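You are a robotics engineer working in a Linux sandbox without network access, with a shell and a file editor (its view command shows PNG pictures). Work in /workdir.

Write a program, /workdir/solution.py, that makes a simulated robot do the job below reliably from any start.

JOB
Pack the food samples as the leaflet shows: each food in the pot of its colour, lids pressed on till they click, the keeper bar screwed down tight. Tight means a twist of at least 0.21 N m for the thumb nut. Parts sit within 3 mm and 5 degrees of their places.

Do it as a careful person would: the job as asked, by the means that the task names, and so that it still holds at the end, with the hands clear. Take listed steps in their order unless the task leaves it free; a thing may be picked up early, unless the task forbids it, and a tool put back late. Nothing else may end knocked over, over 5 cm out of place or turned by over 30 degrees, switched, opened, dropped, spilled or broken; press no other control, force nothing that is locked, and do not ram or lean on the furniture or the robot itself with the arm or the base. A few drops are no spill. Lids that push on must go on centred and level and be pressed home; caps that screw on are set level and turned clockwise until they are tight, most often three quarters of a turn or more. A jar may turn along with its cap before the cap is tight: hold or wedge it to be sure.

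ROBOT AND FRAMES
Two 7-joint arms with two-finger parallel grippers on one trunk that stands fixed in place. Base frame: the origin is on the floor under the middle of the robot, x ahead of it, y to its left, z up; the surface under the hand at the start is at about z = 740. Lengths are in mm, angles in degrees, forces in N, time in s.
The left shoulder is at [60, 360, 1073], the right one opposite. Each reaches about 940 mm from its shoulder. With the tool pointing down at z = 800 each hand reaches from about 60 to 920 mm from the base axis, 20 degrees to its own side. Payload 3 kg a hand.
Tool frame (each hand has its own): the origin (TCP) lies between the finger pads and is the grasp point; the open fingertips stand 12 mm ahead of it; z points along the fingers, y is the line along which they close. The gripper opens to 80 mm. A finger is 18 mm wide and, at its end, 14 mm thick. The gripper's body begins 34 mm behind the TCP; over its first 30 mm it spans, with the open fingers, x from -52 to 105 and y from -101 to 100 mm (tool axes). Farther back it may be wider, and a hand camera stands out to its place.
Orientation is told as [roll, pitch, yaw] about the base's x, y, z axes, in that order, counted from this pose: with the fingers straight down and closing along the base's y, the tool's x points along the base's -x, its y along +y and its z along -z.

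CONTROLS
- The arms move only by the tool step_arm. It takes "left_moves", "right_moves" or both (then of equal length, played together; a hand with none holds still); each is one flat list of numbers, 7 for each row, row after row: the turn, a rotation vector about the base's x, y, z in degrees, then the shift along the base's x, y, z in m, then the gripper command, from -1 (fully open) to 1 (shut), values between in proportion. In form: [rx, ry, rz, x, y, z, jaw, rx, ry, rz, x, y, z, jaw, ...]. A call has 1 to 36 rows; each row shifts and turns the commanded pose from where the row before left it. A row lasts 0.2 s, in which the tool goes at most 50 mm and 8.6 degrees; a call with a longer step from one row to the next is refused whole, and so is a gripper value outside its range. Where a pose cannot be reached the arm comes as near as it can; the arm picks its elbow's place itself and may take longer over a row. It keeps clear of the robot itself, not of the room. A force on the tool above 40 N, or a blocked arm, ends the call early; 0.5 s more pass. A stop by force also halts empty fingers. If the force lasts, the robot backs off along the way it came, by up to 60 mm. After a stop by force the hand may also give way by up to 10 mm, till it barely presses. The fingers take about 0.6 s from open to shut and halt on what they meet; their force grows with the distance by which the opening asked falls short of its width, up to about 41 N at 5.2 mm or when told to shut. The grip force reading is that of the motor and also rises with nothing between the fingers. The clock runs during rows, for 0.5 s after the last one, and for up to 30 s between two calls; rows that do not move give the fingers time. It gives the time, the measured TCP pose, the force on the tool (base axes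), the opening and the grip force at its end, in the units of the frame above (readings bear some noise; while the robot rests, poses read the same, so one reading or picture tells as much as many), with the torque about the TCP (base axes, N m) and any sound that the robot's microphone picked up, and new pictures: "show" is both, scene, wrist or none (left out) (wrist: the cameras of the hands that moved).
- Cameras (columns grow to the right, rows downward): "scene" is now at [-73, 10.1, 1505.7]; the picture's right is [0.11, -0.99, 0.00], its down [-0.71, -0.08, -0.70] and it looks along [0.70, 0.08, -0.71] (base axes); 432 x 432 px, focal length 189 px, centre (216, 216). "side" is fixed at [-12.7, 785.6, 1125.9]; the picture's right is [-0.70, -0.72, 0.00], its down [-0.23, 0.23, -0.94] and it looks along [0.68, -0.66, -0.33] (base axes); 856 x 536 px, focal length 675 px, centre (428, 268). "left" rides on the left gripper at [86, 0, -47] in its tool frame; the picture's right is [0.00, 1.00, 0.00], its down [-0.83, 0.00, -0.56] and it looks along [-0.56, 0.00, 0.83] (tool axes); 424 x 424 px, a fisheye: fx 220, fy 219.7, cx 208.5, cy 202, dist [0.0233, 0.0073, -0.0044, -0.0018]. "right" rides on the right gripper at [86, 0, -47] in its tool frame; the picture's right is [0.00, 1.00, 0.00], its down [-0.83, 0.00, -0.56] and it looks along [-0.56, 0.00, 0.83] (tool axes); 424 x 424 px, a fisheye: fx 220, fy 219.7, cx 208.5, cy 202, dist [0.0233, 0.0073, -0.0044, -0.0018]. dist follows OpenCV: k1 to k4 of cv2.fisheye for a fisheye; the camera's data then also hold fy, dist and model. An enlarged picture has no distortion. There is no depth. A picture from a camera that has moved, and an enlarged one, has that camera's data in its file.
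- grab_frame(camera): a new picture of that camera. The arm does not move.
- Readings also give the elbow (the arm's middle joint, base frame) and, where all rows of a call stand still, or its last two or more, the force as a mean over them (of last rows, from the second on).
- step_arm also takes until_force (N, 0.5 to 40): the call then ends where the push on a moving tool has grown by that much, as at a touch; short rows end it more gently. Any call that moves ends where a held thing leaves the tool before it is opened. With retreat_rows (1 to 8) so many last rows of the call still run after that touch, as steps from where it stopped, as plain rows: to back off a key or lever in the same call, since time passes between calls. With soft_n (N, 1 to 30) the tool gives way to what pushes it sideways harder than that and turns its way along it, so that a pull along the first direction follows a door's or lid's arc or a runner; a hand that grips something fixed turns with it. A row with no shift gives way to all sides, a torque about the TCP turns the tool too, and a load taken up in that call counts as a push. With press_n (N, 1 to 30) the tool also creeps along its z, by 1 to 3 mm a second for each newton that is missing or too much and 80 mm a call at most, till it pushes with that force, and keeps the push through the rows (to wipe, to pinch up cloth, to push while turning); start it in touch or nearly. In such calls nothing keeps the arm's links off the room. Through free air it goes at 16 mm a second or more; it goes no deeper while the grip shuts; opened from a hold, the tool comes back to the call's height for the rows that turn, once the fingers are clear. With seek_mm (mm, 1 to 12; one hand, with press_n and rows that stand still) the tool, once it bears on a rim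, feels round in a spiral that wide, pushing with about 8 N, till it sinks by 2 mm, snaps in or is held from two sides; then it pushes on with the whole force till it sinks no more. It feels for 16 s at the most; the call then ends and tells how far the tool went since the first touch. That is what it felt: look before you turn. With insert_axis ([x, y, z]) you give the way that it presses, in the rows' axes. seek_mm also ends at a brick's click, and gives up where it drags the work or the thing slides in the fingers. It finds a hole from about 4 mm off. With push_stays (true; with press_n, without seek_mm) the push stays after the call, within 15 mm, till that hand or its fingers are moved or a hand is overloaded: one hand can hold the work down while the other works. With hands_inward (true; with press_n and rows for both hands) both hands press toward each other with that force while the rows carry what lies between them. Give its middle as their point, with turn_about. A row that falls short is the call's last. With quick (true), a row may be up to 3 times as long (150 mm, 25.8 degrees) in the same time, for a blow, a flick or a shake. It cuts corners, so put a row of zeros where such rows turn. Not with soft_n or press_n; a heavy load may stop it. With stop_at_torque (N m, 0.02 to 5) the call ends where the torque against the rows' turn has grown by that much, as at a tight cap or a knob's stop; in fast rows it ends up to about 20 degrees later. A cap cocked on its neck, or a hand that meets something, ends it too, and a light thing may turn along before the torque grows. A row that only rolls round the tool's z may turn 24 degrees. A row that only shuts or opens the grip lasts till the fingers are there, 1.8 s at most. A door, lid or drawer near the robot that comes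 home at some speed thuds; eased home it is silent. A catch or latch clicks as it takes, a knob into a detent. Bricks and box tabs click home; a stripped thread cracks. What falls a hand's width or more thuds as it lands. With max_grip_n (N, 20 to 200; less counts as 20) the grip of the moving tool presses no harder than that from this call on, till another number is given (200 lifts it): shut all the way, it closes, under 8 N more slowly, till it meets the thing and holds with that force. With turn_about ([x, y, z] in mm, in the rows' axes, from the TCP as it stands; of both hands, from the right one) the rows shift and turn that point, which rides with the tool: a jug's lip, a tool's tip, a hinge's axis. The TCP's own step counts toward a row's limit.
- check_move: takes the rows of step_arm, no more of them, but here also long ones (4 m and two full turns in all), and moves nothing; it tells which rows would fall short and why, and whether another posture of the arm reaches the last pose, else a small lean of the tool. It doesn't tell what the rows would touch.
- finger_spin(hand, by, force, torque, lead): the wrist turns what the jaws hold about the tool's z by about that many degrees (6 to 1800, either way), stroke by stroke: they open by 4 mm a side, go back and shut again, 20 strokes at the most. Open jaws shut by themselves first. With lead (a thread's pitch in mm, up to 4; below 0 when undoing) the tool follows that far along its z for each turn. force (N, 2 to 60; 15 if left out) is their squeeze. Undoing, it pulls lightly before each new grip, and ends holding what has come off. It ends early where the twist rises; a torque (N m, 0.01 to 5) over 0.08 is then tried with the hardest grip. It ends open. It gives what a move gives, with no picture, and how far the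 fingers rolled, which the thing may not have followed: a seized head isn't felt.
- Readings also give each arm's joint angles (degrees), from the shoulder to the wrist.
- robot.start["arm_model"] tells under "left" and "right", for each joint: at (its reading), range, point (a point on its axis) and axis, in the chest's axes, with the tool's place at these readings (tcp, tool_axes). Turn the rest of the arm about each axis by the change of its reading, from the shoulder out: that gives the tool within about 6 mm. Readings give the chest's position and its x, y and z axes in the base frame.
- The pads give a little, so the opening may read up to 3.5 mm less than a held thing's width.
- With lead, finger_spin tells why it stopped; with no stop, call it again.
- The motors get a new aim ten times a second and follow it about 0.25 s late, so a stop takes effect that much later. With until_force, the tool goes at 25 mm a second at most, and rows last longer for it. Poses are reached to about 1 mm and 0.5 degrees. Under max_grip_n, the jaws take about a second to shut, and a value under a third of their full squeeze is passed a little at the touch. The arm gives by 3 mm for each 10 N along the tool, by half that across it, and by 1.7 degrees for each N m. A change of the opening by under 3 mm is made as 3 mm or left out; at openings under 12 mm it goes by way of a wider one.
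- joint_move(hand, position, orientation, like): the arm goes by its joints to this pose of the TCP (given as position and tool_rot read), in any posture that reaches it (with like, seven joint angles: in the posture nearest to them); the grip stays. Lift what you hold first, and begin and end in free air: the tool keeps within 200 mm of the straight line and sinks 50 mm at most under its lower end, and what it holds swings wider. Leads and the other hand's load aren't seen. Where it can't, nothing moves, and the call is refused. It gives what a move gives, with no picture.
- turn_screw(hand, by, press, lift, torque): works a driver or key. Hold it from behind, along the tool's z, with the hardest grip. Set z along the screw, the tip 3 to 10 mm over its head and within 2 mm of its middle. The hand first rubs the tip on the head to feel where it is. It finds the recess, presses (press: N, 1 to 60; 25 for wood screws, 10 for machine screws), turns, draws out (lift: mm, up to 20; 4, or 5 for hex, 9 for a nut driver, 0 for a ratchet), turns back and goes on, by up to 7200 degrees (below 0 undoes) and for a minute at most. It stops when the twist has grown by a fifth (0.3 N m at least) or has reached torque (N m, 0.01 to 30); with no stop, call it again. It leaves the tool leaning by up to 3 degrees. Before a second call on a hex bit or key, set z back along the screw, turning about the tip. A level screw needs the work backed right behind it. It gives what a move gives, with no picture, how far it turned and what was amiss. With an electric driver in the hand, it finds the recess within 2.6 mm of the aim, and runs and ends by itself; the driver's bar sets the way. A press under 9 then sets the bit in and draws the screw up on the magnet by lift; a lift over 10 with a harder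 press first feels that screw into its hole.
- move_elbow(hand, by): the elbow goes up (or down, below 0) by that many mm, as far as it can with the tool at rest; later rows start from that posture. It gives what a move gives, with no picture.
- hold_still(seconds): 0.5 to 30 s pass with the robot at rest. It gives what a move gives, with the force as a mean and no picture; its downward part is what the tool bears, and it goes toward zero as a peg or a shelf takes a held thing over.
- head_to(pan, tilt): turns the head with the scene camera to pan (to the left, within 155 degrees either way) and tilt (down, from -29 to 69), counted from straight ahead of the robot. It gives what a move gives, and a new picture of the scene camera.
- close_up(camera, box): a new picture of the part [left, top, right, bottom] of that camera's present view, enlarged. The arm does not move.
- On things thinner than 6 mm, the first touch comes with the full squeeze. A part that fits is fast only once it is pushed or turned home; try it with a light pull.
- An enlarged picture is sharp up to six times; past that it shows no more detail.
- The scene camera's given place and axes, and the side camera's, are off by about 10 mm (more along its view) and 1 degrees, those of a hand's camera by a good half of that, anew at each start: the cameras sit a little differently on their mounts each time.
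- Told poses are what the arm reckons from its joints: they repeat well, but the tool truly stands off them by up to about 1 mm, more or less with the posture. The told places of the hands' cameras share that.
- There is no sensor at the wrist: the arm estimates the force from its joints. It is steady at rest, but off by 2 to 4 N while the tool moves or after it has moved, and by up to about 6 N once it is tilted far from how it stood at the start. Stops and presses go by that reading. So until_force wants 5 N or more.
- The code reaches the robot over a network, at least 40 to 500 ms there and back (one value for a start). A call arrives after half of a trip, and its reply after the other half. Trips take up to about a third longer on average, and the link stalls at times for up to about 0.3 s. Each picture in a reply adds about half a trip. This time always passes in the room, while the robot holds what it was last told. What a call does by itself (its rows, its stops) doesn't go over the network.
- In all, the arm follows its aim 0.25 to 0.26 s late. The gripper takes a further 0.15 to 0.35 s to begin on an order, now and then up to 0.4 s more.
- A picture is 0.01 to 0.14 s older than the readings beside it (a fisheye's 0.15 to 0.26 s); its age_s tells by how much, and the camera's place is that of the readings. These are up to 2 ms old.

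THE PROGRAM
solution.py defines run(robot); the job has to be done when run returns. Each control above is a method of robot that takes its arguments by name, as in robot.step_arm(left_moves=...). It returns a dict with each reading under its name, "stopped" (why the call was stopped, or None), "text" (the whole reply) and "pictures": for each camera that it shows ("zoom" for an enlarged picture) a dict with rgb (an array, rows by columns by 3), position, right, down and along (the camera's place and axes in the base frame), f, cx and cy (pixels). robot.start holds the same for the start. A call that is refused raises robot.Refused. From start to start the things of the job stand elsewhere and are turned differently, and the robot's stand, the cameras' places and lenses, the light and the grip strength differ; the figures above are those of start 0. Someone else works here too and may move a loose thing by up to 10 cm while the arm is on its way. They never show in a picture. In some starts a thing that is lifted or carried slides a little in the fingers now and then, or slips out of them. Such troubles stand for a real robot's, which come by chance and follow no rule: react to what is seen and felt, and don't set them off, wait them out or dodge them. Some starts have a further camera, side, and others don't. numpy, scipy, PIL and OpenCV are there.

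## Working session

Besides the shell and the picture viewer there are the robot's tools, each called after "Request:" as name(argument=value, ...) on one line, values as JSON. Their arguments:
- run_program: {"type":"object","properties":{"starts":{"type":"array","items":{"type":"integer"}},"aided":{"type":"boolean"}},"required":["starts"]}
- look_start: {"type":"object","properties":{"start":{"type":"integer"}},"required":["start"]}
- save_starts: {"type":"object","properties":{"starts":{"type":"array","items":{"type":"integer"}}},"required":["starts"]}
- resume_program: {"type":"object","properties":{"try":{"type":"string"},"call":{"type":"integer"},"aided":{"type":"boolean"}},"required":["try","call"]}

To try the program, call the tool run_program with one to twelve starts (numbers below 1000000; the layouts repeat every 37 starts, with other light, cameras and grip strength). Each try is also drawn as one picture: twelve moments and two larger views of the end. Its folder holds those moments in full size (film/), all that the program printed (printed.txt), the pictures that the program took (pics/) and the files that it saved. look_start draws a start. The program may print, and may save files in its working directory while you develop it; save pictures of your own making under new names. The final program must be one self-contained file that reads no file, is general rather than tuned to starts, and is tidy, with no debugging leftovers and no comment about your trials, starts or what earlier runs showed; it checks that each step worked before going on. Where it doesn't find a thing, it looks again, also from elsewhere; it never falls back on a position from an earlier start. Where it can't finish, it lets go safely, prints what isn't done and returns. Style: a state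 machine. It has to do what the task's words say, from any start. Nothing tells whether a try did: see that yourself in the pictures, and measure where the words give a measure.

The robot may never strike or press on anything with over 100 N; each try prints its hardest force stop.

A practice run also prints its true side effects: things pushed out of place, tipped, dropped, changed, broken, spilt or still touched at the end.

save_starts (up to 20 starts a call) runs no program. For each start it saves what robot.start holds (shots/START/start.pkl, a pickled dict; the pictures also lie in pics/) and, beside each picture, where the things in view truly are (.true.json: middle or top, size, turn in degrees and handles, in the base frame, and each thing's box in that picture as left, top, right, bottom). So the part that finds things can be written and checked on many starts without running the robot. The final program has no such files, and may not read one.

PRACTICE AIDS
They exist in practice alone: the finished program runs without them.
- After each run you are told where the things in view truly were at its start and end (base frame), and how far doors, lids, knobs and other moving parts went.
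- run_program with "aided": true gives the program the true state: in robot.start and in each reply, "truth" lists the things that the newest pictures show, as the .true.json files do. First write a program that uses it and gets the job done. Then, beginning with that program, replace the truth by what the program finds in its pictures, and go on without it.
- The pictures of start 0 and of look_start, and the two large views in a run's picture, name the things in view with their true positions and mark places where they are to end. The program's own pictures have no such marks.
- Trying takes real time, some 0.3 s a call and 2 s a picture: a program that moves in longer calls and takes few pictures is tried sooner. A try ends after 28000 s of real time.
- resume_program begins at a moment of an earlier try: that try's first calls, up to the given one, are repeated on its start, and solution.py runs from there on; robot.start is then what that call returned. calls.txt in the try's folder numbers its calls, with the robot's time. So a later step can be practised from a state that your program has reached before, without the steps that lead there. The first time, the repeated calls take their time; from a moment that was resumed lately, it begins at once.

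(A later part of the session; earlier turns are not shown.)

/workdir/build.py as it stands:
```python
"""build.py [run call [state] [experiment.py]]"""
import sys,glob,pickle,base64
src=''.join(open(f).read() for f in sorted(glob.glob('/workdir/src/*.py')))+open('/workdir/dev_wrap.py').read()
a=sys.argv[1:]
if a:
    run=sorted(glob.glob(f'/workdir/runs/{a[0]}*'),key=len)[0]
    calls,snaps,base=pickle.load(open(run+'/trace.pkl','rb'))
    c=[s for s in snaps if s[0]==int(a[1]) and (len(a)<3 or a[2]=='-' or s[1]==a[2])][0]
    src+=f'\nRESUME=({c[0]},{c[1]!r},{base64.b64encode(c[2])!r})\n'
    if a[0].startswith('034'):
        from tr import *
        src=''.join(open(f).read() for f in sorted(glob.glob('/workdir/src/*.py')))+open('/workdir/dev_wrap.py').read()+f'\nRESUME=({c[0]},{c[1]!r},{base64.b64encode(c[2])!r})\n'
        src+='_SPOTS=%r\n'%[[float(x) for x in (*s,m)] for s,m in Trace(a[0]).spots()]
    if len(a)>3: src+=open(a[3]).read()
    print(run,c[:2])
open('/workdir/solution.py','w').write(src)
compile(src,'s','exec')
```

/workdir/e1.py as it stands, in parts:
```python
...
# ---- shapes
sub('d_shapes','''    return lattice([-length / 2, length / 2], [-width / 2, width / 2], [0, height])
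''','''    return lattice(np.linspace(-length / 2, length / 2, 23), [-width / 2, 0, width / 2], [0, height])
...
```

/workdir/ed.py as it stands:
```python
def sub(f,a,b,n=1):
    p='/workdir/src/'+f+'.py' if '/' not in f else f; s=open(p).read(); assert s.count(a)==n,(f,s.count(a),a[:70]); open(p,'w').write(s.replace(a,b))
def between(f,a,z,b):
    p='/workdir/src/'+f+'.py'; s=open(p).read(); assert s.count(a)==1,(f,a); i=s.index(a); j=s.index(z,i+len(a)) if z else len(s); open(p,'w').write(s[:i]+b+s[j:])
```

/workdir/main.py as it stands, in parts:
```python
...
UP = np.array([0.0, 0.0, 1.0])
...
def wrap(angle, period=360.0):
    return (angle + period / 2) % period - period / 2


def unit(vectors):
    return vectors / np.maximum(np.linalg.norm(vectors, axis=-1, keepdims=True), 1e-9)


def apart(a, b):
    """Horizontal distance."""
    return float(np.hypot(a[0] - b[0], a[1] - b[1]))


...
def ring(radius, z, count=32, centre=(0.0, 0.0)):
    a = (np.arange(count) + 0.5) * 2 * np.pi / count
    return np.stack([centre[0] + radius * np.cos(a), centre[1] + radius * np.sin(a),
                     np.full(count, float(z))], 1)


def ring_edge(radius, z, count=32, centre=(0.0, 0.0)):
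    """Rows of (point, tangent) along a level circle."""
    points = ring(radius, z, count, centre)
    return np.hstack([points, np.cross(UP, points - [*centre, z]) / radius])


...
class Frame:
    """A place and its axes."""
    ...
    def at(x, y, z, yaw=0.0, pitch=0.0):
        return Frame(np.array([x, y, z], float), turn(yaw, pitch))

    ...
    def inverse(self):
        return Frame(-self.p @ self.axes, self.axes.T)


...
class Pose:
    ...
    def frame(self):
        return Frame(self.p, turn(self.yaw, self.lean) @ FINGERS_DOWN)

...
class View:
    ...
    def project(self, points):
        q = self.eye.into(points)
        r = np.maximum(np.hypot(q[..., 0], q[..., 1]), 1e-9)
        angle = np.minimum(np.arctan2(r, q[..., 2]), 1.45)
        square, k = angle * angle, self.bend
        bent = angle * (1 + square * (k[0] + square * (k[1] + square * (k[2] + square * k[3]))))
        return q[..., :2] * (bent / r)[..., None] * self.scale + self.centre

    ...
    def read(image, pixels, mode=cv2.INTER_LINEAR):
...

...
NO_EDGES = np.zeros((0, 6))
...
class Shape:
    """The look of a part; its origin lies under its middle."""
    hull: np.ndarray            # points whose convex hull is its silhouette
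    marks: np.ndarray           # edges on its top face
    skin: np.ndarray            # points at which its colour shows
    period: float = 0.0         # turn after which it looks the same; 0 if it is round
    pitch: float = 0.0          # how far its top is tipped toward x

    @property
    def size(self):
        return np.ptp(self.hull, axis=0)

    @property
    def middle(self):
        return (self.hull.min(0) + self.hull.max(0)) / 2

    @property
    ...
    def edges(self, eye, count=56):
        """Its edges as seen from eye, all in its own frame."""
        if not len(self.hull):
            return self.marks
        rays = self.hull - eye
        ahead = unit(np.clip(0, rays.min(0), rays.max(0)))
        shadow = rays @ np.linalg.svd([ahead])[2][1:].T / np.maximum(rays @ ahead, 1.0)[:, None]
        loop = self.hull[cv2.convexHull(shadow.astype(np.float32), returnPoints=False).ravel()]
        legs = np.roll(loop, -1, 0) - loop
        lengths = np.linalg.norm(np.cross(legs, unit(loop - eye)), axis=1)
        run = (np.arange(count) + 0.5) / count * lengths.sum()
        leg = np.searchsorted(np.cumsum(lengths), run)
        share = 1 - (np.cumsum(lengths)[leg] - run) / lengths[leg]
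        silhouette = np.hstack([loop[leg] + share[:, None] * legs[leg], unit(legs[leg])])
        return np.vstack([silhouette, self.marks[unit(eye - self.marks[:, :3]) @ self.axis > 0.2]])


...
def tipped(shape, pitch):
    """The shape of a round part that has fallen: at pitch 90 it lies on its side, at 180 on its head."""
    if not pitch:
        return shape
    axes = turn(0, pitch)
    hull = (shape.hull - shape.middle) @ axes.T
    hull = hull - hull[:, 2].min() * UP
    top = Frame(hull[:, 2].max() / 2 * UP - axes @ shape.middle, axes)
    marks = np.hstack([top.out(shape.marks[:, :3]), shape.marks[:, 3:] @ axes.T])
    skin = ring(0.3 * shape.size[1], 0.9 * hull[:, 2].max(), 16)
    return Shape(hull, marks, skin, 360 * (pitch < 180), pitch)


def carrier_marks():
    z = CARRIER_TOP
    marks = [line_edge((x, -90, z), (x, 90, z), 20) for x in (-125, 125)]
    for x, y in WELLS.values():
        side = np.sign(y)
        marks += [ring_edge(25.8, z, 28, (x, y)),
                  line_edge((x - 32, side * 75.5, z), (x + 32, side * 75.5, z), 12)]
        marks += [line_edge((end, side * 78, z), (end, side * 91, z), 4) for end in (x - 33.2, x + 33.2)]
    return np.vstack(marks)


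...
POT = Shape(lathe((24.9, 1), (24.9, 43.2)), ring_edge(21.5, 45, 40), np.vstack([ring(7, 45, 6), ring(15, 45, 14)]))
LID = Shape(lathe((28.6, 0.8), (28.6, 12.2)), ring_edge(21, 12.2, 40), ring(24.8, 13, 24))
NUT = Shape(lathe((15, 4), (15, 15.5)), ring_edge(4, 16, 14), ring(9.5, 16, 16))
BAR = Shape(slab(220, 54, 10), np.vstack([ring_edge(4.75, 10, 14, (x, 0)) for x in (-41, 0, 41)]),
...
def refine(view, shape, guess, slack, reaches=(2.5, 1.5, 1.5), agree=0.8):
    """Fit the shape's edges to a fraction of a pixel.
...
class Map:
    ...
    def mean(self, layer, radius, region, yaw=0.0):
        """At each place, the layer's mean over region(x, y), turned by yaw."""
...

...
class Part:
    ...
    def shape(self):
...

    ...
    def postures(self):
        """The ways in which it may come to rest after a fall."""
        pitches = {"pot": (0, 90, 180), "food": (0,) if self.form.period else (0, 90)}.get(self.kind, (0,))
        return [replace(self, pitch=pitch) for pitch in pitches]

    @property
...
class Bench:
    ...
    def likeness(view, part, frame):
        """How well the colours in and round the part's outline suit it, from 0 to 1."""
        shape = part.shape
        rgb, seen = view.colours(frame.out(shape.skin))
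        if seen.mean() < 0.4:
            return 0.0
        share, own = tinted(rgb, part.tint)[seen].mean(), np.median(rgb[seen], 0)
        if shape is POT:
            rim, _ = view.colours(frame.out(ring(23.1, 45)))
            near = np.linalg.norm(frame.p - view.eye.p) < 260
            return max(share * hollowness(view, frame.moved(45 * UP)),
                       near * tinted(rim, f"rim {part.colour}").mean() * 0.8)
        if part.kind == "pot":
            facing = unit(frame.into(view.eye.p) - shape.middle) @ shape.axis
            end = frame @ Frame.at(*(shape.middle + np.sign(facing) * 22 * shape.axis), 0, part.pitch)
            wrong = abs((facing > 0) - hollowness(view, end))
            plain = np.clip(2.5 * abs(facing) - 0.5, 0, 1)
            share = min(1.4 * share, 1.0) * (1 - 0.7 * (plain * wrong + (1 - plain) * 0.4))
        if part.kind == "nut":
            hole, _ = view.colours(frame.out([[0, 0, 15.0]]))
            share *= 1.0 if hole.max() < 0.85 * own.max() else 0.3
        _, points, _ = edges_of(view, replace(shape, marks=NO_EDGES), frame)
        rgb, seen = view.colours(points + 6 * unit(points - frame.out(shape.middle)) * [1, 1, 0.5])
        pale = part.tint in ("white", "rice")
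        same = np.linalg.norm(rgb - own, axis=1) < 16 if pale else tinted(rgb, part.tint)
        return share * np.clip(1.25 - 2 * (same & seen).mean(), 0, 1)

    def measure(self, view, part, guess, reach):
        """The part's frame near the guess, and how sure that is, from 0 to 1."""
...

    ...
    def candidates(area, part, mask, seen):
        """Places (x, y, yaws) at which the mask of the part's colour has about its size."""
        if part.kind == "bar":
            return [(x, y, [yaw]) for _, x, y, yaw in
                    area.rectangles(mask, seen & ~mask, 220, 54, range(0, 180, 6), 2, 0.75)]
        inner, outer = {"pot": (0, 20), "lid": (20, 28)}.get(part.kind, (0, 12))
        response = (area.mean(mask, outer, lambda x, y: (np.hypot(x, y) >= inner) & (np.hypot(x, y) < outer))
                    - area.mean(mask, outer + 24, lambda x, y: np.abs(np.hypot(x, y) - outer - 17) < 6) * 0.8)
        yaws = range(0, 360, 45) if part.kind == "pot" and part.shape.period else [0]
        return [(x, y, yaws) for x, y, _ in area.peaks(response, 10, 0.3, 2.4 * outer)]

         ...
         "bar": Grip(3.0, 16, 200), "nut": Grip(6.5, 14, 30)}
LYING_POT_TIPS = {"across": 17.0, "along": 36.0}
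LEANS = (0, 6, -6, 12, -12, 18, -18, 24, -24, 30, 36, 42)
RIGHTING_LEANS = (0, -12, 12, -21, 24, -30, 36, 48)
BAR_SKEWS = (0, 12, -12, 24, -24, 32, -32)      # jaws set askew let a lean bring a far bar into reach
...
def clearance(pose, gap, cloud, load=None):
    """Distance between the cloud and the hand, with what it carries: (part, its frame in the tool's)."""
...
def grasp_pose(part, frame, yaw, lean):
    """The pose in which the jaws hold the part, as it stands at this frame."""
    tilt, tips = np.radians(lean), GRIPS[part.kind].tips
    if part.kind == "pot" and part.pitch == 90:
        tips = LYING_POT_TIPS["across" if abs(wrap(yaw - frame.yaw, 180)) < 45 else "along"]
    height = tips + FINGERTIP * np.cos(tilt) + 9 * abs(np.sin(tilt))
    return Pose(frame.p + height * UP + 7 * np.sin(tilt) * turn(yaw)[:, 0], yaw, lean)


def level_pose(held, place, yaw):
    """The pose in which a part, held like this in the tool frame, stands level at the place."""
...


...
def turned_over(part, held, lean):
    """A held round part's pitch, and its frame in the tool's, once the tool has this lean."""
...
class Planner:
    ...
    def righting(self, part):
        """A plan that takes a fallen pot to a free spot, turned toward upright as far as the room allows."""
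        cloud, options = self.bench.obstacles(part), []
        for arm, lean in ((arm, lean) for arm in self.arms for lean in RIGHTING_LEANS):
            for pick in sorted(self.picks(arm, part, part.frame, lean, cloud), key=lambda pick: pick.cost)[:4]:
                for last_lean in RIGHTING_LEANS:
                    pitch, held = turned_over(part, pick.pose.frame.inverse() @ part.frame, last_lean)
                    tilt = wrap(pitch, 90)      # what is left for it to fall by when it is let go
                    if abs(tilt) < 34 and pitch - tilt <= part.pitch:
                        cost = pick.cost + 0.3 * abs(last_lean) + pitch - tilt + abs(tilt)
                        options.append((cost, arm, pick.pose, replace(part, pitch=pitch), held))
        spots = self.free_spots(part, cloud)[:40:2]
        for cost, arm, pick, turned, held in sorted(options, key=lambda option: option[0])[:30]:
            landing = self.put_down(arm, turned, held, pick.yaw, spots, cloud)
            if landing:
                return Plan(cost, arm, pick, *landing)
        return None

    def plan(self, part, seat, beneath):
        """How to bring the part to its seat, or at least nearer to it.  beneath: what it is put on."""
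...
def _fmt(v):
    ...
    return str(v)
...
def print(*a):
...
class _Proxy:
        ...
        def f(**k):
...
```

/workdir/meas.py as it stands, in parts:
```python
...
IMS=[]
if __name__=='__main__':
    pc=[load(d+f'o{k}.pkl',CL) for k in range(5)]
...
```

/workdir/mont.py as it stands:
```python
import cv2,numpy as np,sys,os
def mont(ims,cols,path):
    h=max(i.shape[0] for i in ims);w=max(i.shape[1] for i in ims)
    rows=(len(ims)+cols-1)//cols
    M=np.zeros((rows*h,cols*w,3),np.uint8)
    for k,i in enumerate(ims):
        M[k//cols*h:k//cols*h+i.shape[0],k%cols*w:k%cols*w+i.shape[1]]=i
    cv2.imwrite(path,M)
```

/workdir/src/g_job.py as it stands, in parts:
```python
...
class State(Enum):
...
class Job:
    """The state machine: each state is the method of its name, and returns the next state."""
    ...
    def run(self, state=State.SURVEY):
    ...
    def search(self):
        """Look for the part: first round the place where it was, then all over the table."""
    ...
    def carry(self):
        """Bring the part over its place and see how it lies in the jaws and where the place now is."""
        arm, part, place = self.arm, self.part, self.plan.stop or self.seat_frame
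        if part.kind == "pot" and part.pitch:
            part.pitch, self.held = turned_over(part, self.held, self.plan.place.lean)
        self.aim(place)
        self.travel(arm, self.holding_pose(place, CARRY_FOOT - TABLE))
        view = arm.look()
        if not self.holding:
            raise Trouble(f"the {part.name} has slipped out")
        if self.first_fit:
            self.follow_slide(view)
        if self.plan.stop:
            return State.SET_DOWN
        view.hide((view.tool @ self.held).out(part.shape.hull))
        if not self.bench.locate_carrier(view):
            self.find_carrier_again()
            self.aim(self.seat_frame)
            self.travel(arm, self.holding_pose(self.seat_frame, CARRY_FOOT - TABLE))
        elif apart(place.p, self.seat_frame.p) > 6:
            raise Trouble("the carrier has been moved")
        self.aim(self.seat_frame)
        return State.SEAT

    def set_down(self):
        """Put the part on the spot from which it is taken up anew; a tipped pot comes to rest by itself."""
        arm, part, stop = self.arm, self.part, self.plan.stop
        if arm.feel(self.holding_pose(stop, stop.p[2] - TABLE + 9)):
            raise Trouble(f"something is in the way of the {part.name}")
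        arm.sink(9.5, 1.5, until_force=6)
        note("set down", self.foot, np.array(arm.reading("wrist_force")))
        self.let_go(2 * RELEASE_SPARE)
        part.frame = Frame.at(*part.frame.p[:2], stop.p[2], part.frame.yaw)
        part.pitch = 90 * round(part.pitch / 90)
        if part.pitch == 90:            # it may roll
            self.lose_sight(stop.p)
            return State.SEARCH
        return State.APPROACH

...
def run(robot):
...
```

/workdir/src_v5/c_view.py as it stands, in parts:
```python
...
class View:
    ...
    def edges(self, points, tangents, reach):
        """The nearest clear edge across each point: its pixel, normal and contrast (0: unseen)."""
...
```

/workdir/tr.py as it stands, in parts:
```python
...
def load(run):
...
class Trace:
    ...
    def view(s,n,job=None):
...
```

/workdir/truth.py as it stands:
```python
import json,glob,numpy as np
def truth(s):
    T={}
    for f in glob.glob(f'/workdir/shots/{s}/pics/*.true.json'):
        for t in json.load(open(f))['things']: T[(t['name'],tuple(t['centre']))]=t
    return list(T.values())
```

```bash
cd /workdir && awk '/CHOOSE \(.pot., .brown.\)/{f=1} f' runs/045_start79/log.txt | grep -v "force on the tool changed\|move_elbow" | cut -c1-190 | head -90
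```

```text
[60] CHOOSE ('pot', 'brown') t=125
[60] APPROACH  t=125
   [60] plan brown pot 0 left 2.28 <[816. 388. 782.] y0 l0> <[733.  67. 789.] y70 l0> None
   [62] score 0.75
   [62] sight brown pot [814.9 389.8 740. ] [-0.  0.  0.] -0.00 True
[62] GRASP  t=130
   [64] support 0.72 96
   [64] sight brown pot [815.2  389.58 740.  ] [ 0.3  -0.22  0.  ] -0.00 True
   [67] gripped 49.50 49.69 22.90 [0.1  0.12 0.2 ]
   [68] held [-0.16 -0.39 42.2 ] [ 0.18 -0.05  0.  ] -0.00 0.55 78
   [70] << step_arm stopped in row 4 (left hand): the held thing left the tool; the commanded pose is now the measured one
   [70] !! grasp: the left hand has lost what it held
[70] RECOVER  t=143
[71] CHOOSE ('pot', 'brown') t=144
[71] SEARCH  t=144
   [77] lost brown pot 90:[859. 337. 740.] y132 0.93 180:[861. 333. 740.] y-0 0.92 90:[651. 296. 740.] y160 0.27
   [83] lost brown pot 90:[858. 337. 740.] y129 1.28 180:[861. 333. 740.] y-0 1.20 90:[651. 296. 740.] y160 0.27
[83] APPROACH  t=169
   [83] plan brown pot 90 left 36.04 <[856. 340. 772.] y-51 l-30> <[793. 381. 771.] y99 l48> [794. 374. 740.]
   [85] score 0.33
   [85] sight brown pot [858.96 336.1  740.  ] [ 0.6  -0.84  0.  ] 129.67 True
[85] GRASP  t=178
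   [87] support 0.46 96
   [87] sight brown pot [859.77 337.04 740.  ] [0.81 0.94 0.  ] 135.34 True
   [90] gripped 48.80 49.69 22.50 [ 0.42 -0.2  -0.53]
   [91] held [15.83 -2.2  27.58] [-3.52  0.6   0.  ] -7.97 0.43 67
[93] CARRY  t=192
[95] SET_DOWN  t=199
   [97] set down 2.81 [-0.9 -3.  -0.1]
   [98] released [-1.1 -3.3 -0.2] 64.70 
[100] APPROACH  t=210
   [100] plan brown pot 0 left 2.59 <[794. 375. 782.] y65 l0> <[733.  67. 789.] y70 l0> None
   [102] score 0.46
   [102] sight brown pot [791.45 380.16 740.  ] [-2.22  5.08  0.  ] -115.26 True
[102] GRASP  t=214
   [104] support 0.58 96
   [104] sight brown pot [791.51 380.21 740.  ] [0.06 0.06 0.  ] -115.26 True
   [107] gripped 48.80 49.69 22.50 [-0.41 -0.21 -0.3 ]
   [108] held [-0.42 -0.05 41.7 ] [-0.03  0.15  0.  ] 0.00 0.38 76
[110] CARRY  t=228
   [112] in hand [-0.12 -0.11 -0.01] 0.22 0.93 0.96 73 48.80
   [112] carrier 4 [0.39 0.44 0.  ] 0.02 0.99 289
[112] SEAT  t=232
   [117] hop [0. 0. 0.] -4.20 [-0.1   0.01] [-0.6 -0.2  0. ]
   [119] down 0.00 [-1.4 -0.9  4.9]
   [120] released [-0.2 -1.3  0.1] 57.80 
[122] CHECK  t=246
   [123] carrier 4 [-0.24 -0.24  0.  ] -0.00 0.91 303
   [123] check brown pot [0.56 4.64 0.  ] 0.22
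   [125] carrier 4 [ 0.02 -0.01  0.  ] -0.05 0.80 330
   [125] check brown pot [ 0.75 -0.99  0.  ] 0.00
   [127] carrier 4 [-0.09  0.12  0.  ] 0.05 0.84 322
   [127] check brown pot [ 0.73 -1.22  0.  ] 0.00
   [129] carrier 4 [-0.11 -0.53  0.  ] -0.12 0.81 329
   [129] check brown pot [ 0.34 -1.15  0.  ] 0.00
   [129] !! check: the brown pot is not in its place
[129] RECOVER  t=259
[129] CHOOSE ('pot', 'brown') t=259
[129] SEARCH  t=259
   [135] lost brown pot 180:[734.  65. 747.] y-0 0.88 90:[732.  68. 747.] y105 0.63
[135] APPROACH  t=269
   [135] plan brown pot 180 left 126.02 <[732.  68. 792.] y-60 l-30> <[794. 384. 777.] y-90 l48> [794. 406. 740.]
   [137] score 0.63
   [137] sight brown pot [734.39  61.97 747.  ] [ 0.2  -3.44  0.  ] -0.00 True
[137] GRASP  t=279
   [139] support 0.27 56
   [139] sight brown pot [737.17  60.62 747.  ] [ 2.78 -1.35  0.  ] -0.00 False
   [139] !! grasp: the brown pot is not where it was
[139] RECOVER  t=284
[142] CHOOSE ('pot', 'brown') t=288
[142] SEARCH  t=288
   [148] lost brown pot 180:[733.  65. 747.] y-0 0.91 90:[741.  61. 747.] y-30 0.69 90:[738.  75. 747.] y74 0.45 90:[636. 231. 740.] y167 0.26
[148] APPROACH  t=298
   [148] plan brown pot 180 left 126.68 <[731.  68. 792.] y-60 l-30> <[794. 384. 777.] y-90 l48> [794. 406. 740.]
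   [150] score 0.56
   [150] sight brown pot [734.77  62.06 747.  ] [ 1.6  -2.62  0.  ] -0.00 True
[150] GRASP  t=308
   [152] support 0.18 56
   [152] sight brown pot [737.34  59.41 747.  ] [ 2.57 -2.65  0.  ] -0.00 False
   [152] !! grasp: the brown pot is not where it was
[152] RECOVER  t=312
[155] CHOOSE ('pot', 'brown') t=317
[155] SEARCH  t=317
   [161] lost brown pot 180:[733.  65. 747.] y-0 0.84 90:[741.  62. 747.] y-31 0.73
[161] APPROACH  t=327
   [161] plan brown pot 180 left 126.60 <[731.  68. 792.] y-60 l-30> <[794. 384. 777.] y-90 l48> [794. 406. 740.]
   [163] score 0.59
   [163] sight brown pot [735.08  61.05 747.  ] [ 2.21 -3.95  0.  ] -0.00 True
[163] GRASP  t=336
   [165] support 0.25 56
```

```bash
cd /workdir && cat off.py | head -40; cat > t30.py <<'E'
from tr import *
def crop(v,p,half=45,k=4):
    c=v.project(np.array([p],float))[0].round().astype(int); im=np.pad(np.clip(v.rgb,0,255).astype(np.uint8)[...,::-1],((half,half),(half,half),(0,0)))
    return cv2.resize(im[c[1]:c[1]+2*half,c[0]:c[0]+2*half],(300,300),interpolation=cv2.INTER_CUBIC)
def sheet(items,cols=5,name='v.png'):
    ims=[]
    for im,t in items:
        im=im.copy(); cv2.putText(im,str(t),(4,16),0,0.55,(0,255,255),1); ims.append(im)
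    while len(ims)%cols: ims.append(ims[0]*0)
    cv2.imwrite(name,np.vstack([np.hstack(ims[i:i+cols]) for i in range(0,len(ims),cols)]))
if __name__=='__main__':
    T=Trace('045_start98'); it=[(crop(T.view(n),p,h),n) for n,p,h in [(506,(583,545,747),60),(508,(583,545,747),90),(521,(660,528,747),45),(527,(660,528,747),60),(529,(660,528,747),90)]]
    T=Trace('045_start79'); it+=[(crop(T.view(n),p,h),n) for n,p,h in [(73,(859,337,762),55),(75,(859,337,762),55),(77,(859,337,762),55),(79,(859,337,762),55),(81,(859,337,762),55),(83,(859,337,762),55),(85,(859,337,762),70),(87,(859,337,762),100),(102,(791,380,762),70),(104,(791,380,762),100)]]
    sheet(it)
E
python3 t30.py
```

```text
import pickle,glob,sys,time,importlib,os
import numpy as np, cv2
from truth import truth
from mont import mont
np.set_printoptions(suppress=True,linewidth=200,precision=2)
src=''.join(open(f).read() for f in sorted(glob.glob('/workdir/src/*.py')))
open('/workdir/main.py','w').write(src+open('/workdir/dev_wrap.py').read())
from main import *
STARTS=[1,5,8,12,20,24,25,34]
def mkview(pic,r,side,lens):
    ax=Rotation.from_euler('xyz',r[side+'_tool_rot'],degrees=True).as_matrix()@FINGERS_DOWN
    return View(pic,lens,Frame(np.array(r[side+'_position'],float),ax),r[side+'_finger_gap'])
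def data(s,cal=False):
    D=pickle.load(open(glob.glob(f'runs/01[12]_start{s}/data.pkl')[0],'rb')); L={'left':Lens(),'right':Lens()}
    if cal: L=pickle.load(open(f'cal{s}.pkl','rb'))
    return [(t,h,mkview(p,r,h,L[h])) for t,h,p,r in D],L,{t['name']:t for t in truth(s)}
def show(v,shape,frame,size=200,text=''):
    _,P,_=edges_of(v,shape,frame); uv=v.project(P); m=uv.mean(0); h=max(np.ptp(uv,axis=0).max()*.7,16); s=size/(2*h)
    im=cv2.warpAffine(np.clip(v.rgb,0,255).astype(np.uint8)[...,::-1],np.array([[s,0,size/2-s*m[0]],[0,s,size/2-s*m[1]]]),(size,size),flags=cv2.INTER_CUBIC)
    for p,ok in zip((uv-m)*s+size/2,v.sees(uv)): cv2.circle(im,tuple(int(round(x*8)) for x in p),7,(255,0,255) if ok else (255,255,0),-1,shift=3)
    cv2.putText(im,text,(2,12),0,.42,(255,255,255),1); return im
```

View /workdir/v.png

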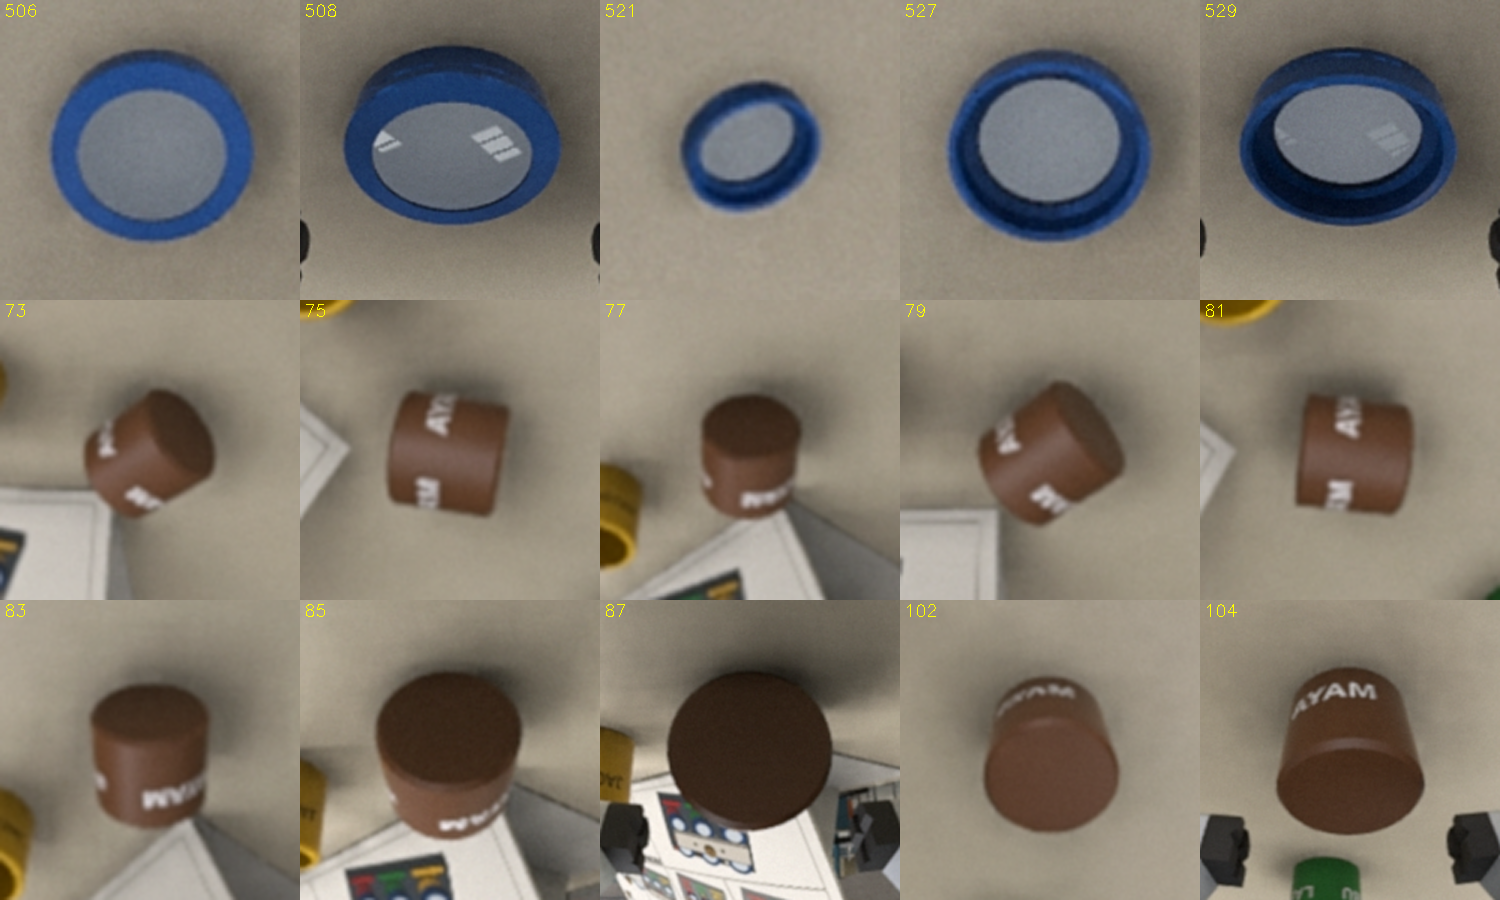

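```bash
cd /workdir && cat > t31.py <<'E'
from tr import *
import re
for d in sorted(sum((glob.glob(f'runs/{p}_start*') for p in sys.argv[1:]),[])):
    try: calls,snaps,base=pickle.load(open(d+'/trace.pkl','rb'))
    except Exception: continue
    L=open(d+'/log.txt').read().splitlines(); name=None
    for i,l in enumerate(L):
        m=re.match(r'\s*\[(\d+)\] plan (.*?) (\d+ )?(left|right)',l)
        if m: name,side=m[2],m[4]
        m=re.match(r'\s*\[(\d+)\] gripped',l)
        if m: g=calls[int(m[1])-1-base][2]
        if '!!' in l and ('has lost' in l or 'slipped' in l):
            n=int(re.match(r'\s*\[(\d+)',l)[1]); r=calls[n-1-base][2]; p=np.array(r[side+'_position']); q=np.array(g[side+'_position'])
            nxt=next((x for x in L[i:] if '] plan ' in x or '] check' in x or 'filled' in x),''); m=re.search(r'plan .*? (\d+ )?(?:left|right) \S+ <\[(.*?)\]',nxt)
            print(d[5:],name,l.split('!!')[1][:7],'up %.0f side %.0f dt %.1f'%(p[2]-q[2],apart(p,q),r['time']-g['time']),'-> pitch',m and m[1],'off %.0f'%apart(p,[float(x) for x in m[2].split()]) if m else nxt[:50])
E
python3 t31.py '02?' '03?' '04?'
```

```text
025_start11 white pot  carry: up 99 side 284 dt 7.2 -> pitch None off 73
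025_start14 orange pot  grasp: up 100 side 1 dt 4.1 -> pitch None off 156
025_start15 white pot  grasp: up 99 side 1 dt 4.4 -> pitch None 
025_start6 red pot  carry: up 100 side 173 dt 7.3 -> pitch None off 82
034_start38 watermelon  carry: up 96 side 306 dt 6.9 -> pitch 0  off 306
034_start39 red pot  grasp: up 101 side 1 dt 3.7 -> pitch 90  off 82
034_start39 watermelon  carry: up 96 side 263 dt 6.9 -> pitch 0  off 265
034_start39 lid  carry: up 100 side 264 dt 5.7 -> pitch 0  off 274
034_start40 watermelon  carry: up 96 side 319 dt 7.1 -> pitch 0  off 320
034_start45 watermelon  carry: up 96 side 267 dt 7.6 -> pitch 0  off 271
034_start47 lid  carry: up 99 side 210 dt 6.4 -> pitch 0  off 329
034_start50 rice  carry: up 96 side 509 dt 9.7 -> pitch 0  off 506
034_start50 watermelon  carry: up 95 side 288 dt 7.7 -> pitch 0  off 291
034_start61 chicken  carry: up 96 side 96 dt 6.7 -> pitch 0  off 97
034_start61 watermelon  carry: up 96 side 329 dt 8.2 -> pitch 0  off 329
034_start64 orange pot  grasp: up 100 side 0 dt 4.2 -> pitch 90  off 70
034_start72 rice  carry: up 96 side 471 dt 7.4 -> pitch 90  off 467
034_start72 rice  carry: up 96 side 131 dt 5.6 -> pitch 90  off 131
034_start72 chayote  carry: up 96 side 215 dt 6.9 -> pitch 0  off 215
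040_start32 red pot  grasp: up 100 side 0 dt 4.6 -> pitch 0  off 47
040_start82 brown pot  grasp: up 100 side 1 dt 4.9 -> pitch 0  off 19
040_start82 green pot  grasp: up 100 side 1 dt 4.9 -> pitch 0  off 38
045_start109 green pot  grasp: up 99 side 1 dt 4.1 -> pitch 0  off 42
045_start79 brown pot  grasp: up 100 side 1 dt 3.5 -> pitch 90  off 64
045_start81 brown pot  grasp: up 100 side 1 dt 3.8 -> pitch 0  off 34
045_start81 red pot  carry: up 100 side 147 dt 5.8 -> pitch 0  off 90
045_start81 lid  carry: up 100 side 174 dt 6.4 -> pitch 0  off 273
045_start98 yellow pot  carry: up 100 side 109 dt 5.8 -> pitch 90  off 139
045_start98 lid  carry: up 100 side 163 dt 5.8 -> pitch 0  off 138
045_start98 lid  carry: up 101 side 5 dt 109.4 -> pitch None 
```

```bash
cd /workdir && sed -n 60,140p src/c_view.py; cat > t32.py <<'E'
from t30 import *
T=Trace('045_start98')
sil=replace(LID,marks=NO_EDGES)
for n,p in [(527,(660,527.6)),(529,(660,527.6)),(635,(664,533)),(637,(664,533)),(829,(666,533.6)),(831,(666,533.6))]:
    v=T.view(n); f=refine(v,sil,search(v,sil,Frame.at(*p,740),3),(5,5,0,0,0,0))
    out=[]
    for r in (19,19.5,20,20.5,21,21.5,24.5,25,25.5,26):
        for z in (np.arange(0,6,.5) if r<23 else (12,13)):
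            e=ring_edge(r,z,40); P=f.frame.out(e[:,:3]); found,nor,c=v.edges(P,e[:,3:],2.0); m=np.abs(((v.project(P)-found)*nor).sum(1))
            out.append((((c>5)&(m<0.9)).mean().round(2),r,z))
    print(n,f.frame.p,'%.2f'%f.support,sorted([o for o in out if o[1]<23])[::-1][:4],sorted([o for o in out if o[1]>23])[::-1][:2])
print([t for t in truth(24) if 'lid' in t['name']][0])
E
python3 t32.py | sed 's/np.float64//g'
```

```text
        body = self.project(self.tool.out(lattice([21], np.linspace(-130, 130, 27), [-33])))
        height, width = self.clear.shape
        cv2.fillPoly(self.clear, [np.vstack([body, [width, height], [0, height]]).astype(np.int32)], 0)
        self.rgb = self.raw if self.lens.gain is None else self.raw * self.lens.gain
        self.smooth, self.tensors = cv2.GaussianBlur(self.rgb, (0, 0), 0.7), {}
        rgb, seen = self.colours(lattice(np.arange(500, 900, 10), self.eye.p[1] + spread(250, 10), [TABLE]))
        table = rgb[seen & tinted(rgb, "table"), 0]
        if self.lens.gain is not None and len(table) > 100:
            exposure = float(np.clip(np.median(table) / TABLE_COLOUR[0], 0.7, 1.4))
            self.rgb, self.smooth = self.rgb / exposure, self.smooth / exposure

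    def paint(self, mask, cloud, value):
        """Fill in the outline of a convex body, with a narrow margin."""
        hull = cv2.convexHull(self.project(cloud).round().astype(np.int32))
        cv2.fillConvexPoly(mask, hull, value)
        cv2.polylines(mask, [hull], True, value, 3)

    def hide(self, cloud):
        self.paint(self.clear, cloud, 0)

    def project(self, points):
        q = self.eye.into(points)
        r = np.maximum(np.hypot(q[..., 0], q[..., 1]), 1e-9)
        angle = np.minimum(np.arctan2(r, q[..., 2]), 1.45)
        square, k = angle * angle, self.bend
        bent = angle * (1 + square * (k[0] + square * (k[1] + square * (k[2] + square * k[3]))))
        return q[..., :2] * (bent / r)[..., None] * self.scale + self.centre

    @staticmethod
    def read(image, pixels, mode=cv2.INTER_LINEAR):
        grid = pixels.astype(np.float32).reshape(len(pixels), -1, 2)
        return cv2.remap(image, grid, None, mode).reshape(pixels.shape[:-1] + image.shape[2:])

    def sees(self, pixels):
        return self.read(self.clear, pixels, cv2.INTER_NEAREST) > 0

    def shows(self, cloud):
        """Whether this body is near and in plain sight."""
        return self.sees(self.project(cloud)).all() and np.linalg.norm(cloud.mean(0) - self.eye.p) < 450

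    def colours(self, points):
        """Colours at these points, and whether each is in sight."""
        pixels = self.project(points)
        return self.read(self.smooth, pixels), self.sees(pixels)

    def directions(self, points, tangents):
        """Pixels of edge points, with the directions along and across the edge."""
        pixels = self.project(points)
        along = unit(self.project(points + 0.3 * tangents) - pixels)
        return pixels, along, along[:, ::-1] * [1, -1]

    def edge_score(self, points, tangents, shifts, blur):
        """For each shift: how well the picture's edges back these points, and how many are seen."""
        if blur not in self.tensors:
            gy, gx = np.gradient(cv2.GaussianBlur(self.rgb, (0, 0), blur) * blur, axis=(0, 1))
            self.tensors[blur] = np.dstack([(gx * gx).sum(2), (gx * gy).sum(2), (gy * gy).sum(2)])
        _, _, across = self.directions(points, tangents)
        pixels = self.project(points + shifts[:, None])
        tensor, seen = self.read(self.tensors[blur], pixels), self.sees(pixels)
        power = (tensor * np.stack([across[:, 0] ** 2, 2 * across.prod(1), across[:, 1] ** 2], 1)).sum(2)
        rest = tensor[..., 0] + tensor[..., 2] - power
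        edge = np.maximum(np.sqrt(np.maximum(power, 0)) - 1.5 * np.sqrt(np.maximum(rest, 0)), 0)
        return (edge / (edge + 7.0) * seen).sum(1), seen.sum(1)

    def edges(self, points, tangents, reach):
        """The nearest clear edge across each point: its pixel, normal and contrast (0: unseen)."""
        pixels, along, across = self.directions(points, tangents)
        offsets = spread(reach + 1.25, 0.25)
        line = pixels[:, None] + across[:, None] * offsets[:, None]
        profile = sum(self.read(self.smooth, line + along[:, None] * side) for side in (-1, 0, 1)) / 3
        contrast = np.linalg.norm(profile[:, 6:] - profile[:, :-6], axis=2)
        offsets, rows = offsets[3:-3], np.arange(len(points))
        inner = contrast[:, 2:-2]
        peak = (inner >= contrast[:, 1:-3]) & (inner >= contrast[:, 3:-1])
        weight = peak * np.sqrt(inner) * np.exp(-(offsets[2:-2] / reach) ** 2)
        best = weight.argmax(1) + 2
        a, b, c = (contrast[rows, best + k] for k in (-2, 0, 2))
        fine = np.clip(0.25 * (a - c) / np.minimum(a - 2 * b + c, -1e-6), -0.5, 0.5)
        found = pixels + across * (offsets[best] + fine)[:, None]
        return found, across, np.where(self.sees(pixels), np.maximum(b * peak.any(1), 1e-3), 0.0)

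527 [659.94 527.56 740.  ] 1.00 [((1.0), 20.5, (3.0)), ((1.0), 20.5, (2.5)), ((1.0), 20.5, (2.0)), ((1.0), 20.5, (1.5))] [((0.92), 26, 12), ((0.8), 25.5, 12)]
529 [659.52 527.48 740.  ] 0.61 [((0.8), 20.5, (2.5)), ((0.78), 21, (1.5)), ((0.78), 21, (1.0)), ((0.75), 21, (2.0))] [((0.95), 25.5, 12), ((0.62), 25, 13)]
635 [664.09 532.88 740.  ] 1.00 [((1.0), 21, (2.0)), ((1.0), 20.5, (3.0)), ((1.0), 20.5, (2.5)), ((1.0), 20.5, (2.0))] [((0.75), 26, 12), ((0.57), 25.5, 12)]
637 [663.69 532.9  740.  ] 0.57 [((0.85), 21, (1.5)), ((0.82), 20.5, (2.5)), ((0.8), 21, (5.0)), ((0.78), 21.5, (1.5))] [((0.92), 25.5, 12), ((0.7), 26, 12)]
829 [666.2  533.64 740.  ] 1.00 [((1.0), 21, (2.0)), ((1.0), 20.5, (3.0)), ((1.0), 20.5, (2.5)), ((1.0), 20.5, (2.0))] [((0.75), 26, 12), ((0.7), 25.5, 12)]
831 [665.61 533.36 740.  ] 0.57 [((0.8), 21, (1.5)), ((0.8), 20.5, (2.5)), ((0.75), 21.5, (1.5)), ((0.72), 21.5, (1.0))] [((0.9), 25.5, 12), ((0.6), 26, 12)]
{'name': 'pot lid', 'centre': [582.0, 545.0, 747.0], 'size': [57.0, 57.0, 13.0], 'yaw': -60.0, 'tilt': 0, 'foot_top_z': [740.0, 753.0], 'box': [360, 123, 387, 155]}
```

```bash
cd /workdir && python3 - <<'E'
from ed import *
sub('d_shapes','''    pitch: float = 0.0          # how far its top is tipped toward x
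''','''    pitch: float = 0.0          # how far its top is tipped toward x
    under: np.ndarray = field(default_factory=NO_EDGES.copy)     # edges on its underside
''')
sub('d_shapes','''        return np.vstack([silhouette, self.marks[unit(eye - self.marks[:, :3]) @ self.axis > 0.2]])
''','''        return np.vstack([silhouette] + [marks[side * unit(eye - marks[:, :3]) @ self.axis > 0.2]
                                         for side, marks in ((1, self.marks), (-0.35, self.under))])
''')
between('d_shapes','    hull = hull - hull[:, 2].min() * UP\n','def carrier_marks','''    lift = (shape.hull[:, 2].min() * (pitch == 180) - hull[:, 2].min()) * UP
    hull, body = hull + lift, Frame(lift - axes @ shape.middle, axes)
    marks, under = (np.hstack([body.out(edges[:, :3]), edges[:, 3:] @ axes.T]) for edges in (shape.marks, shape.under))
    skin = shape.skin if pitch == 180 else ring(0.3, 0.9, 16) * np.ptp(hull, axis=0)
    return Shape(hull, marks, skin, 360 * (pitch < 180), pitch, under)


''')
sub('d_shapes','''ring_edge(21, 12.2, 40), ring(24.8, 13, 24))
''','''ring_edge(21, 12.2, 40), ring(24.8, 13, 24),
            under=np.vstack([ring_edge(20.7, 10.8, 40), ring_edge(25.6, 1.0, 20)]))
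''')
sub('e_bench','''        pitches = {"pot": (0, 90, 180), "food": (0,) if self.form.period else (0, 90)}.get(self.kind, (0,))
        return [replace(self, pitch=pitch) for pitch in pitches]
''','''        count = {"pot": 3, "lid": 3, "food": 1 if self.form.period else 2}.get(self.kind, 1)
        return [replace(self, pitch=pitch) for pitch in (0, 90, 180)[:count]]

    @property
    def upset(self):
        """Whether it has to be set upright before it can be used."""
        return self.kind in ("pot", "lid") and self.pitch != 0
''')
sub('e_bench','''        inner, outer = {"pot": (0, 20), "lid": (20, 28)}.get(part.kind, (0, 12))
''','''        rolling = part.upset and part.pitch == 90
        inner, outer = (0, 20) if rolling else {"pot": (0, 20), "lid": (20, 28)}.get(part.kind, (0, 12))
''')
sub('e_bench','''        yaws = range(0, 360, 45) if part.kind == "pot" and part.shape.period else [0]
''','''        yaws = range(0, 360, 45) if rolling else [0]
''')
sub('f_plan','''LYING_POT_TIPS = {"across": 17.0, "along": 36.0}
''','')
sub('f_plan','''    if part.kind == "pot" and part.pitch == 90:
        tips = LYING_POT_TIPS["across" if abs(wrap(yaw - frame.yaw, 180)) < 45 else "along"]
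''','''    if part.upset and part.pitch == 90:     # by its round side, or else by its faces
        tips = part.radius - 8 if abs(wrap(yaw - frame.yaw, 180)) < 45 else part.height - 14
''')
sub('f_plan','RIGHTING_LEANS = (0, -12, 12, -21, 24, -30, 36, 48)','RIGHTING_LEANS = (0, -12, 12, -21, 24, -27, -30, -36, 36, 48, 54, 57, 60)')
sub('f_plan','''                    if abs(tilt) < 34 and pitch - tilt <= part.pitch:
''','''                    on_edge = part.kind == "lid" and pitch - tilt == 90
                    if abs(tilt) < (7 if on_edge else 34) and pitch - tilt <= part.pitch:
''')
sub('f_plan','A plan that takes a fallen pot to','A plan that takes an upset part to')
sub('f_plan','''        if part.kind == "pot" and part.pitch:
            return self.righting''','''        if part.upset:
            return self.righting''')
sub('g_job','''        if part.kind == "pot" and part.pitch:
            part.pitch, self.held''','''        if part.upset:
            part.pitch, self.held''')
sub('g_job','''        if part.pitch == 90:            # it may roll''','''        if part.pitch == 90 and part.kind != "lid":     # it may roll''')
sub('g_job','a tipped pot comes to rest by itself','if tipped, it comes to rest by itself')
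E
cat > t33.py <<'E'
from t30 import *
T=Trace('045_start98'); j=T.job(525,'APPROACH'); p=j.part
for n in (506,508,521,523,525,527,529):
    v=T.view(n); g=Frame.at(583,545,740) if n<510 else p.frame
    print(n,[(q.pitch,'%.2f'%j.bench.measure(v,q,g,8)[1]) for q in p.postures])
p.pitch=180; t=time.time(); pl=j.planner.plan(p,j.seat_frame,j.beneath); print(time.time()-t,pl and (pl.cost,main._fmt(pl.pick),main._fmt(pl.place),pl.stop.p))
for a,b in ((-27,57),(-27,60),(48,-36),(-24,60)):
    pk=grasp_pose(p,p.frame,0,a); pitch,held=turned_over(p,pk.frame.inverse()@p.frame,b); q=level_pose(held,p.frame.p,0); far=np.array([[0,0,0.]])
    print(a,b,pitch,clearance(pk,70,far),clearance(q,70,far),q.p)
E
python3 t33.py
```

```text
506 [(0, '0.98'), (90, '0.09'), (180, '0.11')]
508 [(0, '0.96'), (90, '0.00'), (180, '0.32')]
521 [(0, '0.52'), (90, '0.00'), (180, '0.33')]
523 [(0, '0.43'), (90, '0.00'), (180, '0.43')]
525 [(0, '0.67'), (90, '0.22'), (180, '0.42')]
527 [(0, '0.68'), (90, '0.13'), (180, '0.65')]
529 [(0, '0.19'), (90, '0.00'), (180, '0.23')]
0.8593025207519531 (np.float64(134.14654502439862), '<[659. 525. 758.] y75 l-27>', '<[698. 513. 773.] y90 l57>', array([698., 502., 740.]))
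-27 57 96 4.350799642167203 8.281876748496416 [670.53 527.85 773.31]
-27 60 93 4.350799642167203 4.159593017704765 [670.74 527.85 772.56]
48 -36 96 2.938376331911286 4.0107756145318945 [649.25 527.85 775.31]
-24 60 96 10.255127335378575 4.568622121519638 [670.42 527.85 772.97]
```

```bash
cd /workdir && python3 - <<'E'
from ed import *
sub('e_bench','replace(shape, marks=NO_EDGES)','replace(shape, marks=NO_EDGES, under=NO_EDGES)')
sub('d_shapes','skin = shape.skin if','skin = shape.skin * [1.08, 1.08, 1] if')
sub('d_shapes','''        return np.vstack([silhouette] + [marks[side * unit(eye - marks[:, :3]) @ self.axis > 0.2]
                                         for side, marks in ((1, self.marks), (-0.35, self.under))])
''','''        return np.vstack([silhouette, self.marks[unit(eye - self.marks[:, :3]) @ self.axis > 0.2],
                          self.under[unit(eye - self.under[:, :3]) @ self.axis < -0.4]])
''')
E
python3 t33.py | head -8
cat > x10.py <<'E'
def experiment(j,s):
    Job.inspect=lambda self: State.DONE
    j.part.pitch=180
    j.todo=j.todo[:1]; j.run(s)
E
python3 build.py 045_start98 525 APPROACH x10.py
```

```text
506 [(0, '0.98'), (90, '0.09'), (180, '0.17')]
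508 [(0, '0.96'), (90, '0.00'), (180, '0.32')]
521 [(0, '0.52'), (90, '0.00'), (180, '0.69')]
523 [(0, '0.43'), (90, '0.00'), (180, '0.32')]
525 [(0, '0.67'), (90, '0.32'), (180, '0.91')]
527 [(0, '0.68'), (90, '0.14'), (180, '0.97')]
529 [(0, '0.19'), (90, '0.00'), (180, '0.79')]
0.8709771633148193 (np.float64(134.14654502439862), '<[659. 525. 758.] y75 l-27>', '<[698. 513. 773.] y90 l57>', array([698., 502., 740.]))
/workdir/runs/045_start98 (525, 'APPROACH')
```

Request:
resume_program(try="runs/045_start98", call=525)

```text
start 98: the program ran to its end; ended at 1121 s after 76 calls; force stops 0; side effects: none; picture: runs/046_start98/film.png
truly, at the start (base frame, mm): sample carrier middle [755.0, 85.0, 782.0], turned -94.0 degrees; white sample pot middle [760.0, 312.0, 762.0], turned 55.0 degrees; rice ball middle [621.0, -327.0, 756.0], turned -74.0 degrees; brown sample pot middle [845.0, 327.0, 762.0], turned 26.0 degrees; chicken bite middle [688.0, -252.0, 755.0], turned -60.0 degrees; orange sample pot middle [918.0, 519.0, 762.0], turned 139.0 degrees; carrot round middle [616.0, -183.0, 755.0], turned -88.0 degrees; yellow sample pot middle [580.0, 448.0, 762.0], turned 134.0 degrees; small corn round middle [619.0, -255.0, 754.0], turned -81.0 degrees; green sample pot middle [801.0, 548.0, 762.0], turned 148.0 degrees; chayote cube middle [686.0, -180.0, 755.0], turned -67.0 degrees; red sample pot middle [720.0, 459.0, 762.0], turned 110.0 degrees; watermelon cube middle [691.0, -324.0, 755.0], turned -53.0 degrees; keeper bar middle [905.0, -200.0, 757.0], turned -89.0 degrees; pot lid middle [582.0, 545.0, 747.0], turned -60.0 degrees; pot lid middle [557.0, 291.0, 747.0], turned 87.0 degrees
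truly, at the end (base frame, mm): sample carrier middle [755.0, 85.0, 782.0], turned -94.0 degrees; white sample pot middle [808.0, 163.0, 769.0], turned 81.0 degrees; rice ball middle [801.0, 164.0, 763.0], turned -119.0 degrees; brown sample pot middle [800.0, 81.0, 769.0], turned 17.0 degrees; chicken bite middle [796.0, 83.0, 762.0], turned 9.0 degrees; orange sample pot middle [796.0, 0.0, 769.0], turned -173.0 degrees; carrot round middle [796.0, -1.0, 762.0], turned -79.0 degrees; yellow sample pot middle [715.0, 170.0, 769.0], turned 92.0 degrees; small corn round middle [711.0, 168.0, 761.0], turned -80.0 degrees; green sample pot middle [709.0, 89.0, 769.0], turned 144.0 degrees; chayote cube middle [707.0, 89.0, 762.0], turned -94.0 degrees; red sample pot middle [703.0, 6.0, 769.0], turned 103.0 degrees; watermelon cube middle [704.0, 9.0, 762.0], turned -94.0 degrees; keeper bar middle [905.0, -200.0, 757.0], turned -89.0 degrees; pot lid middle [715.0, 170.0, 790.0], turned -51.0 degrees; pot lid middle [709.0, 89.0, 790.0], turned 78.0 degrees
approach: the lid is not where it was
```

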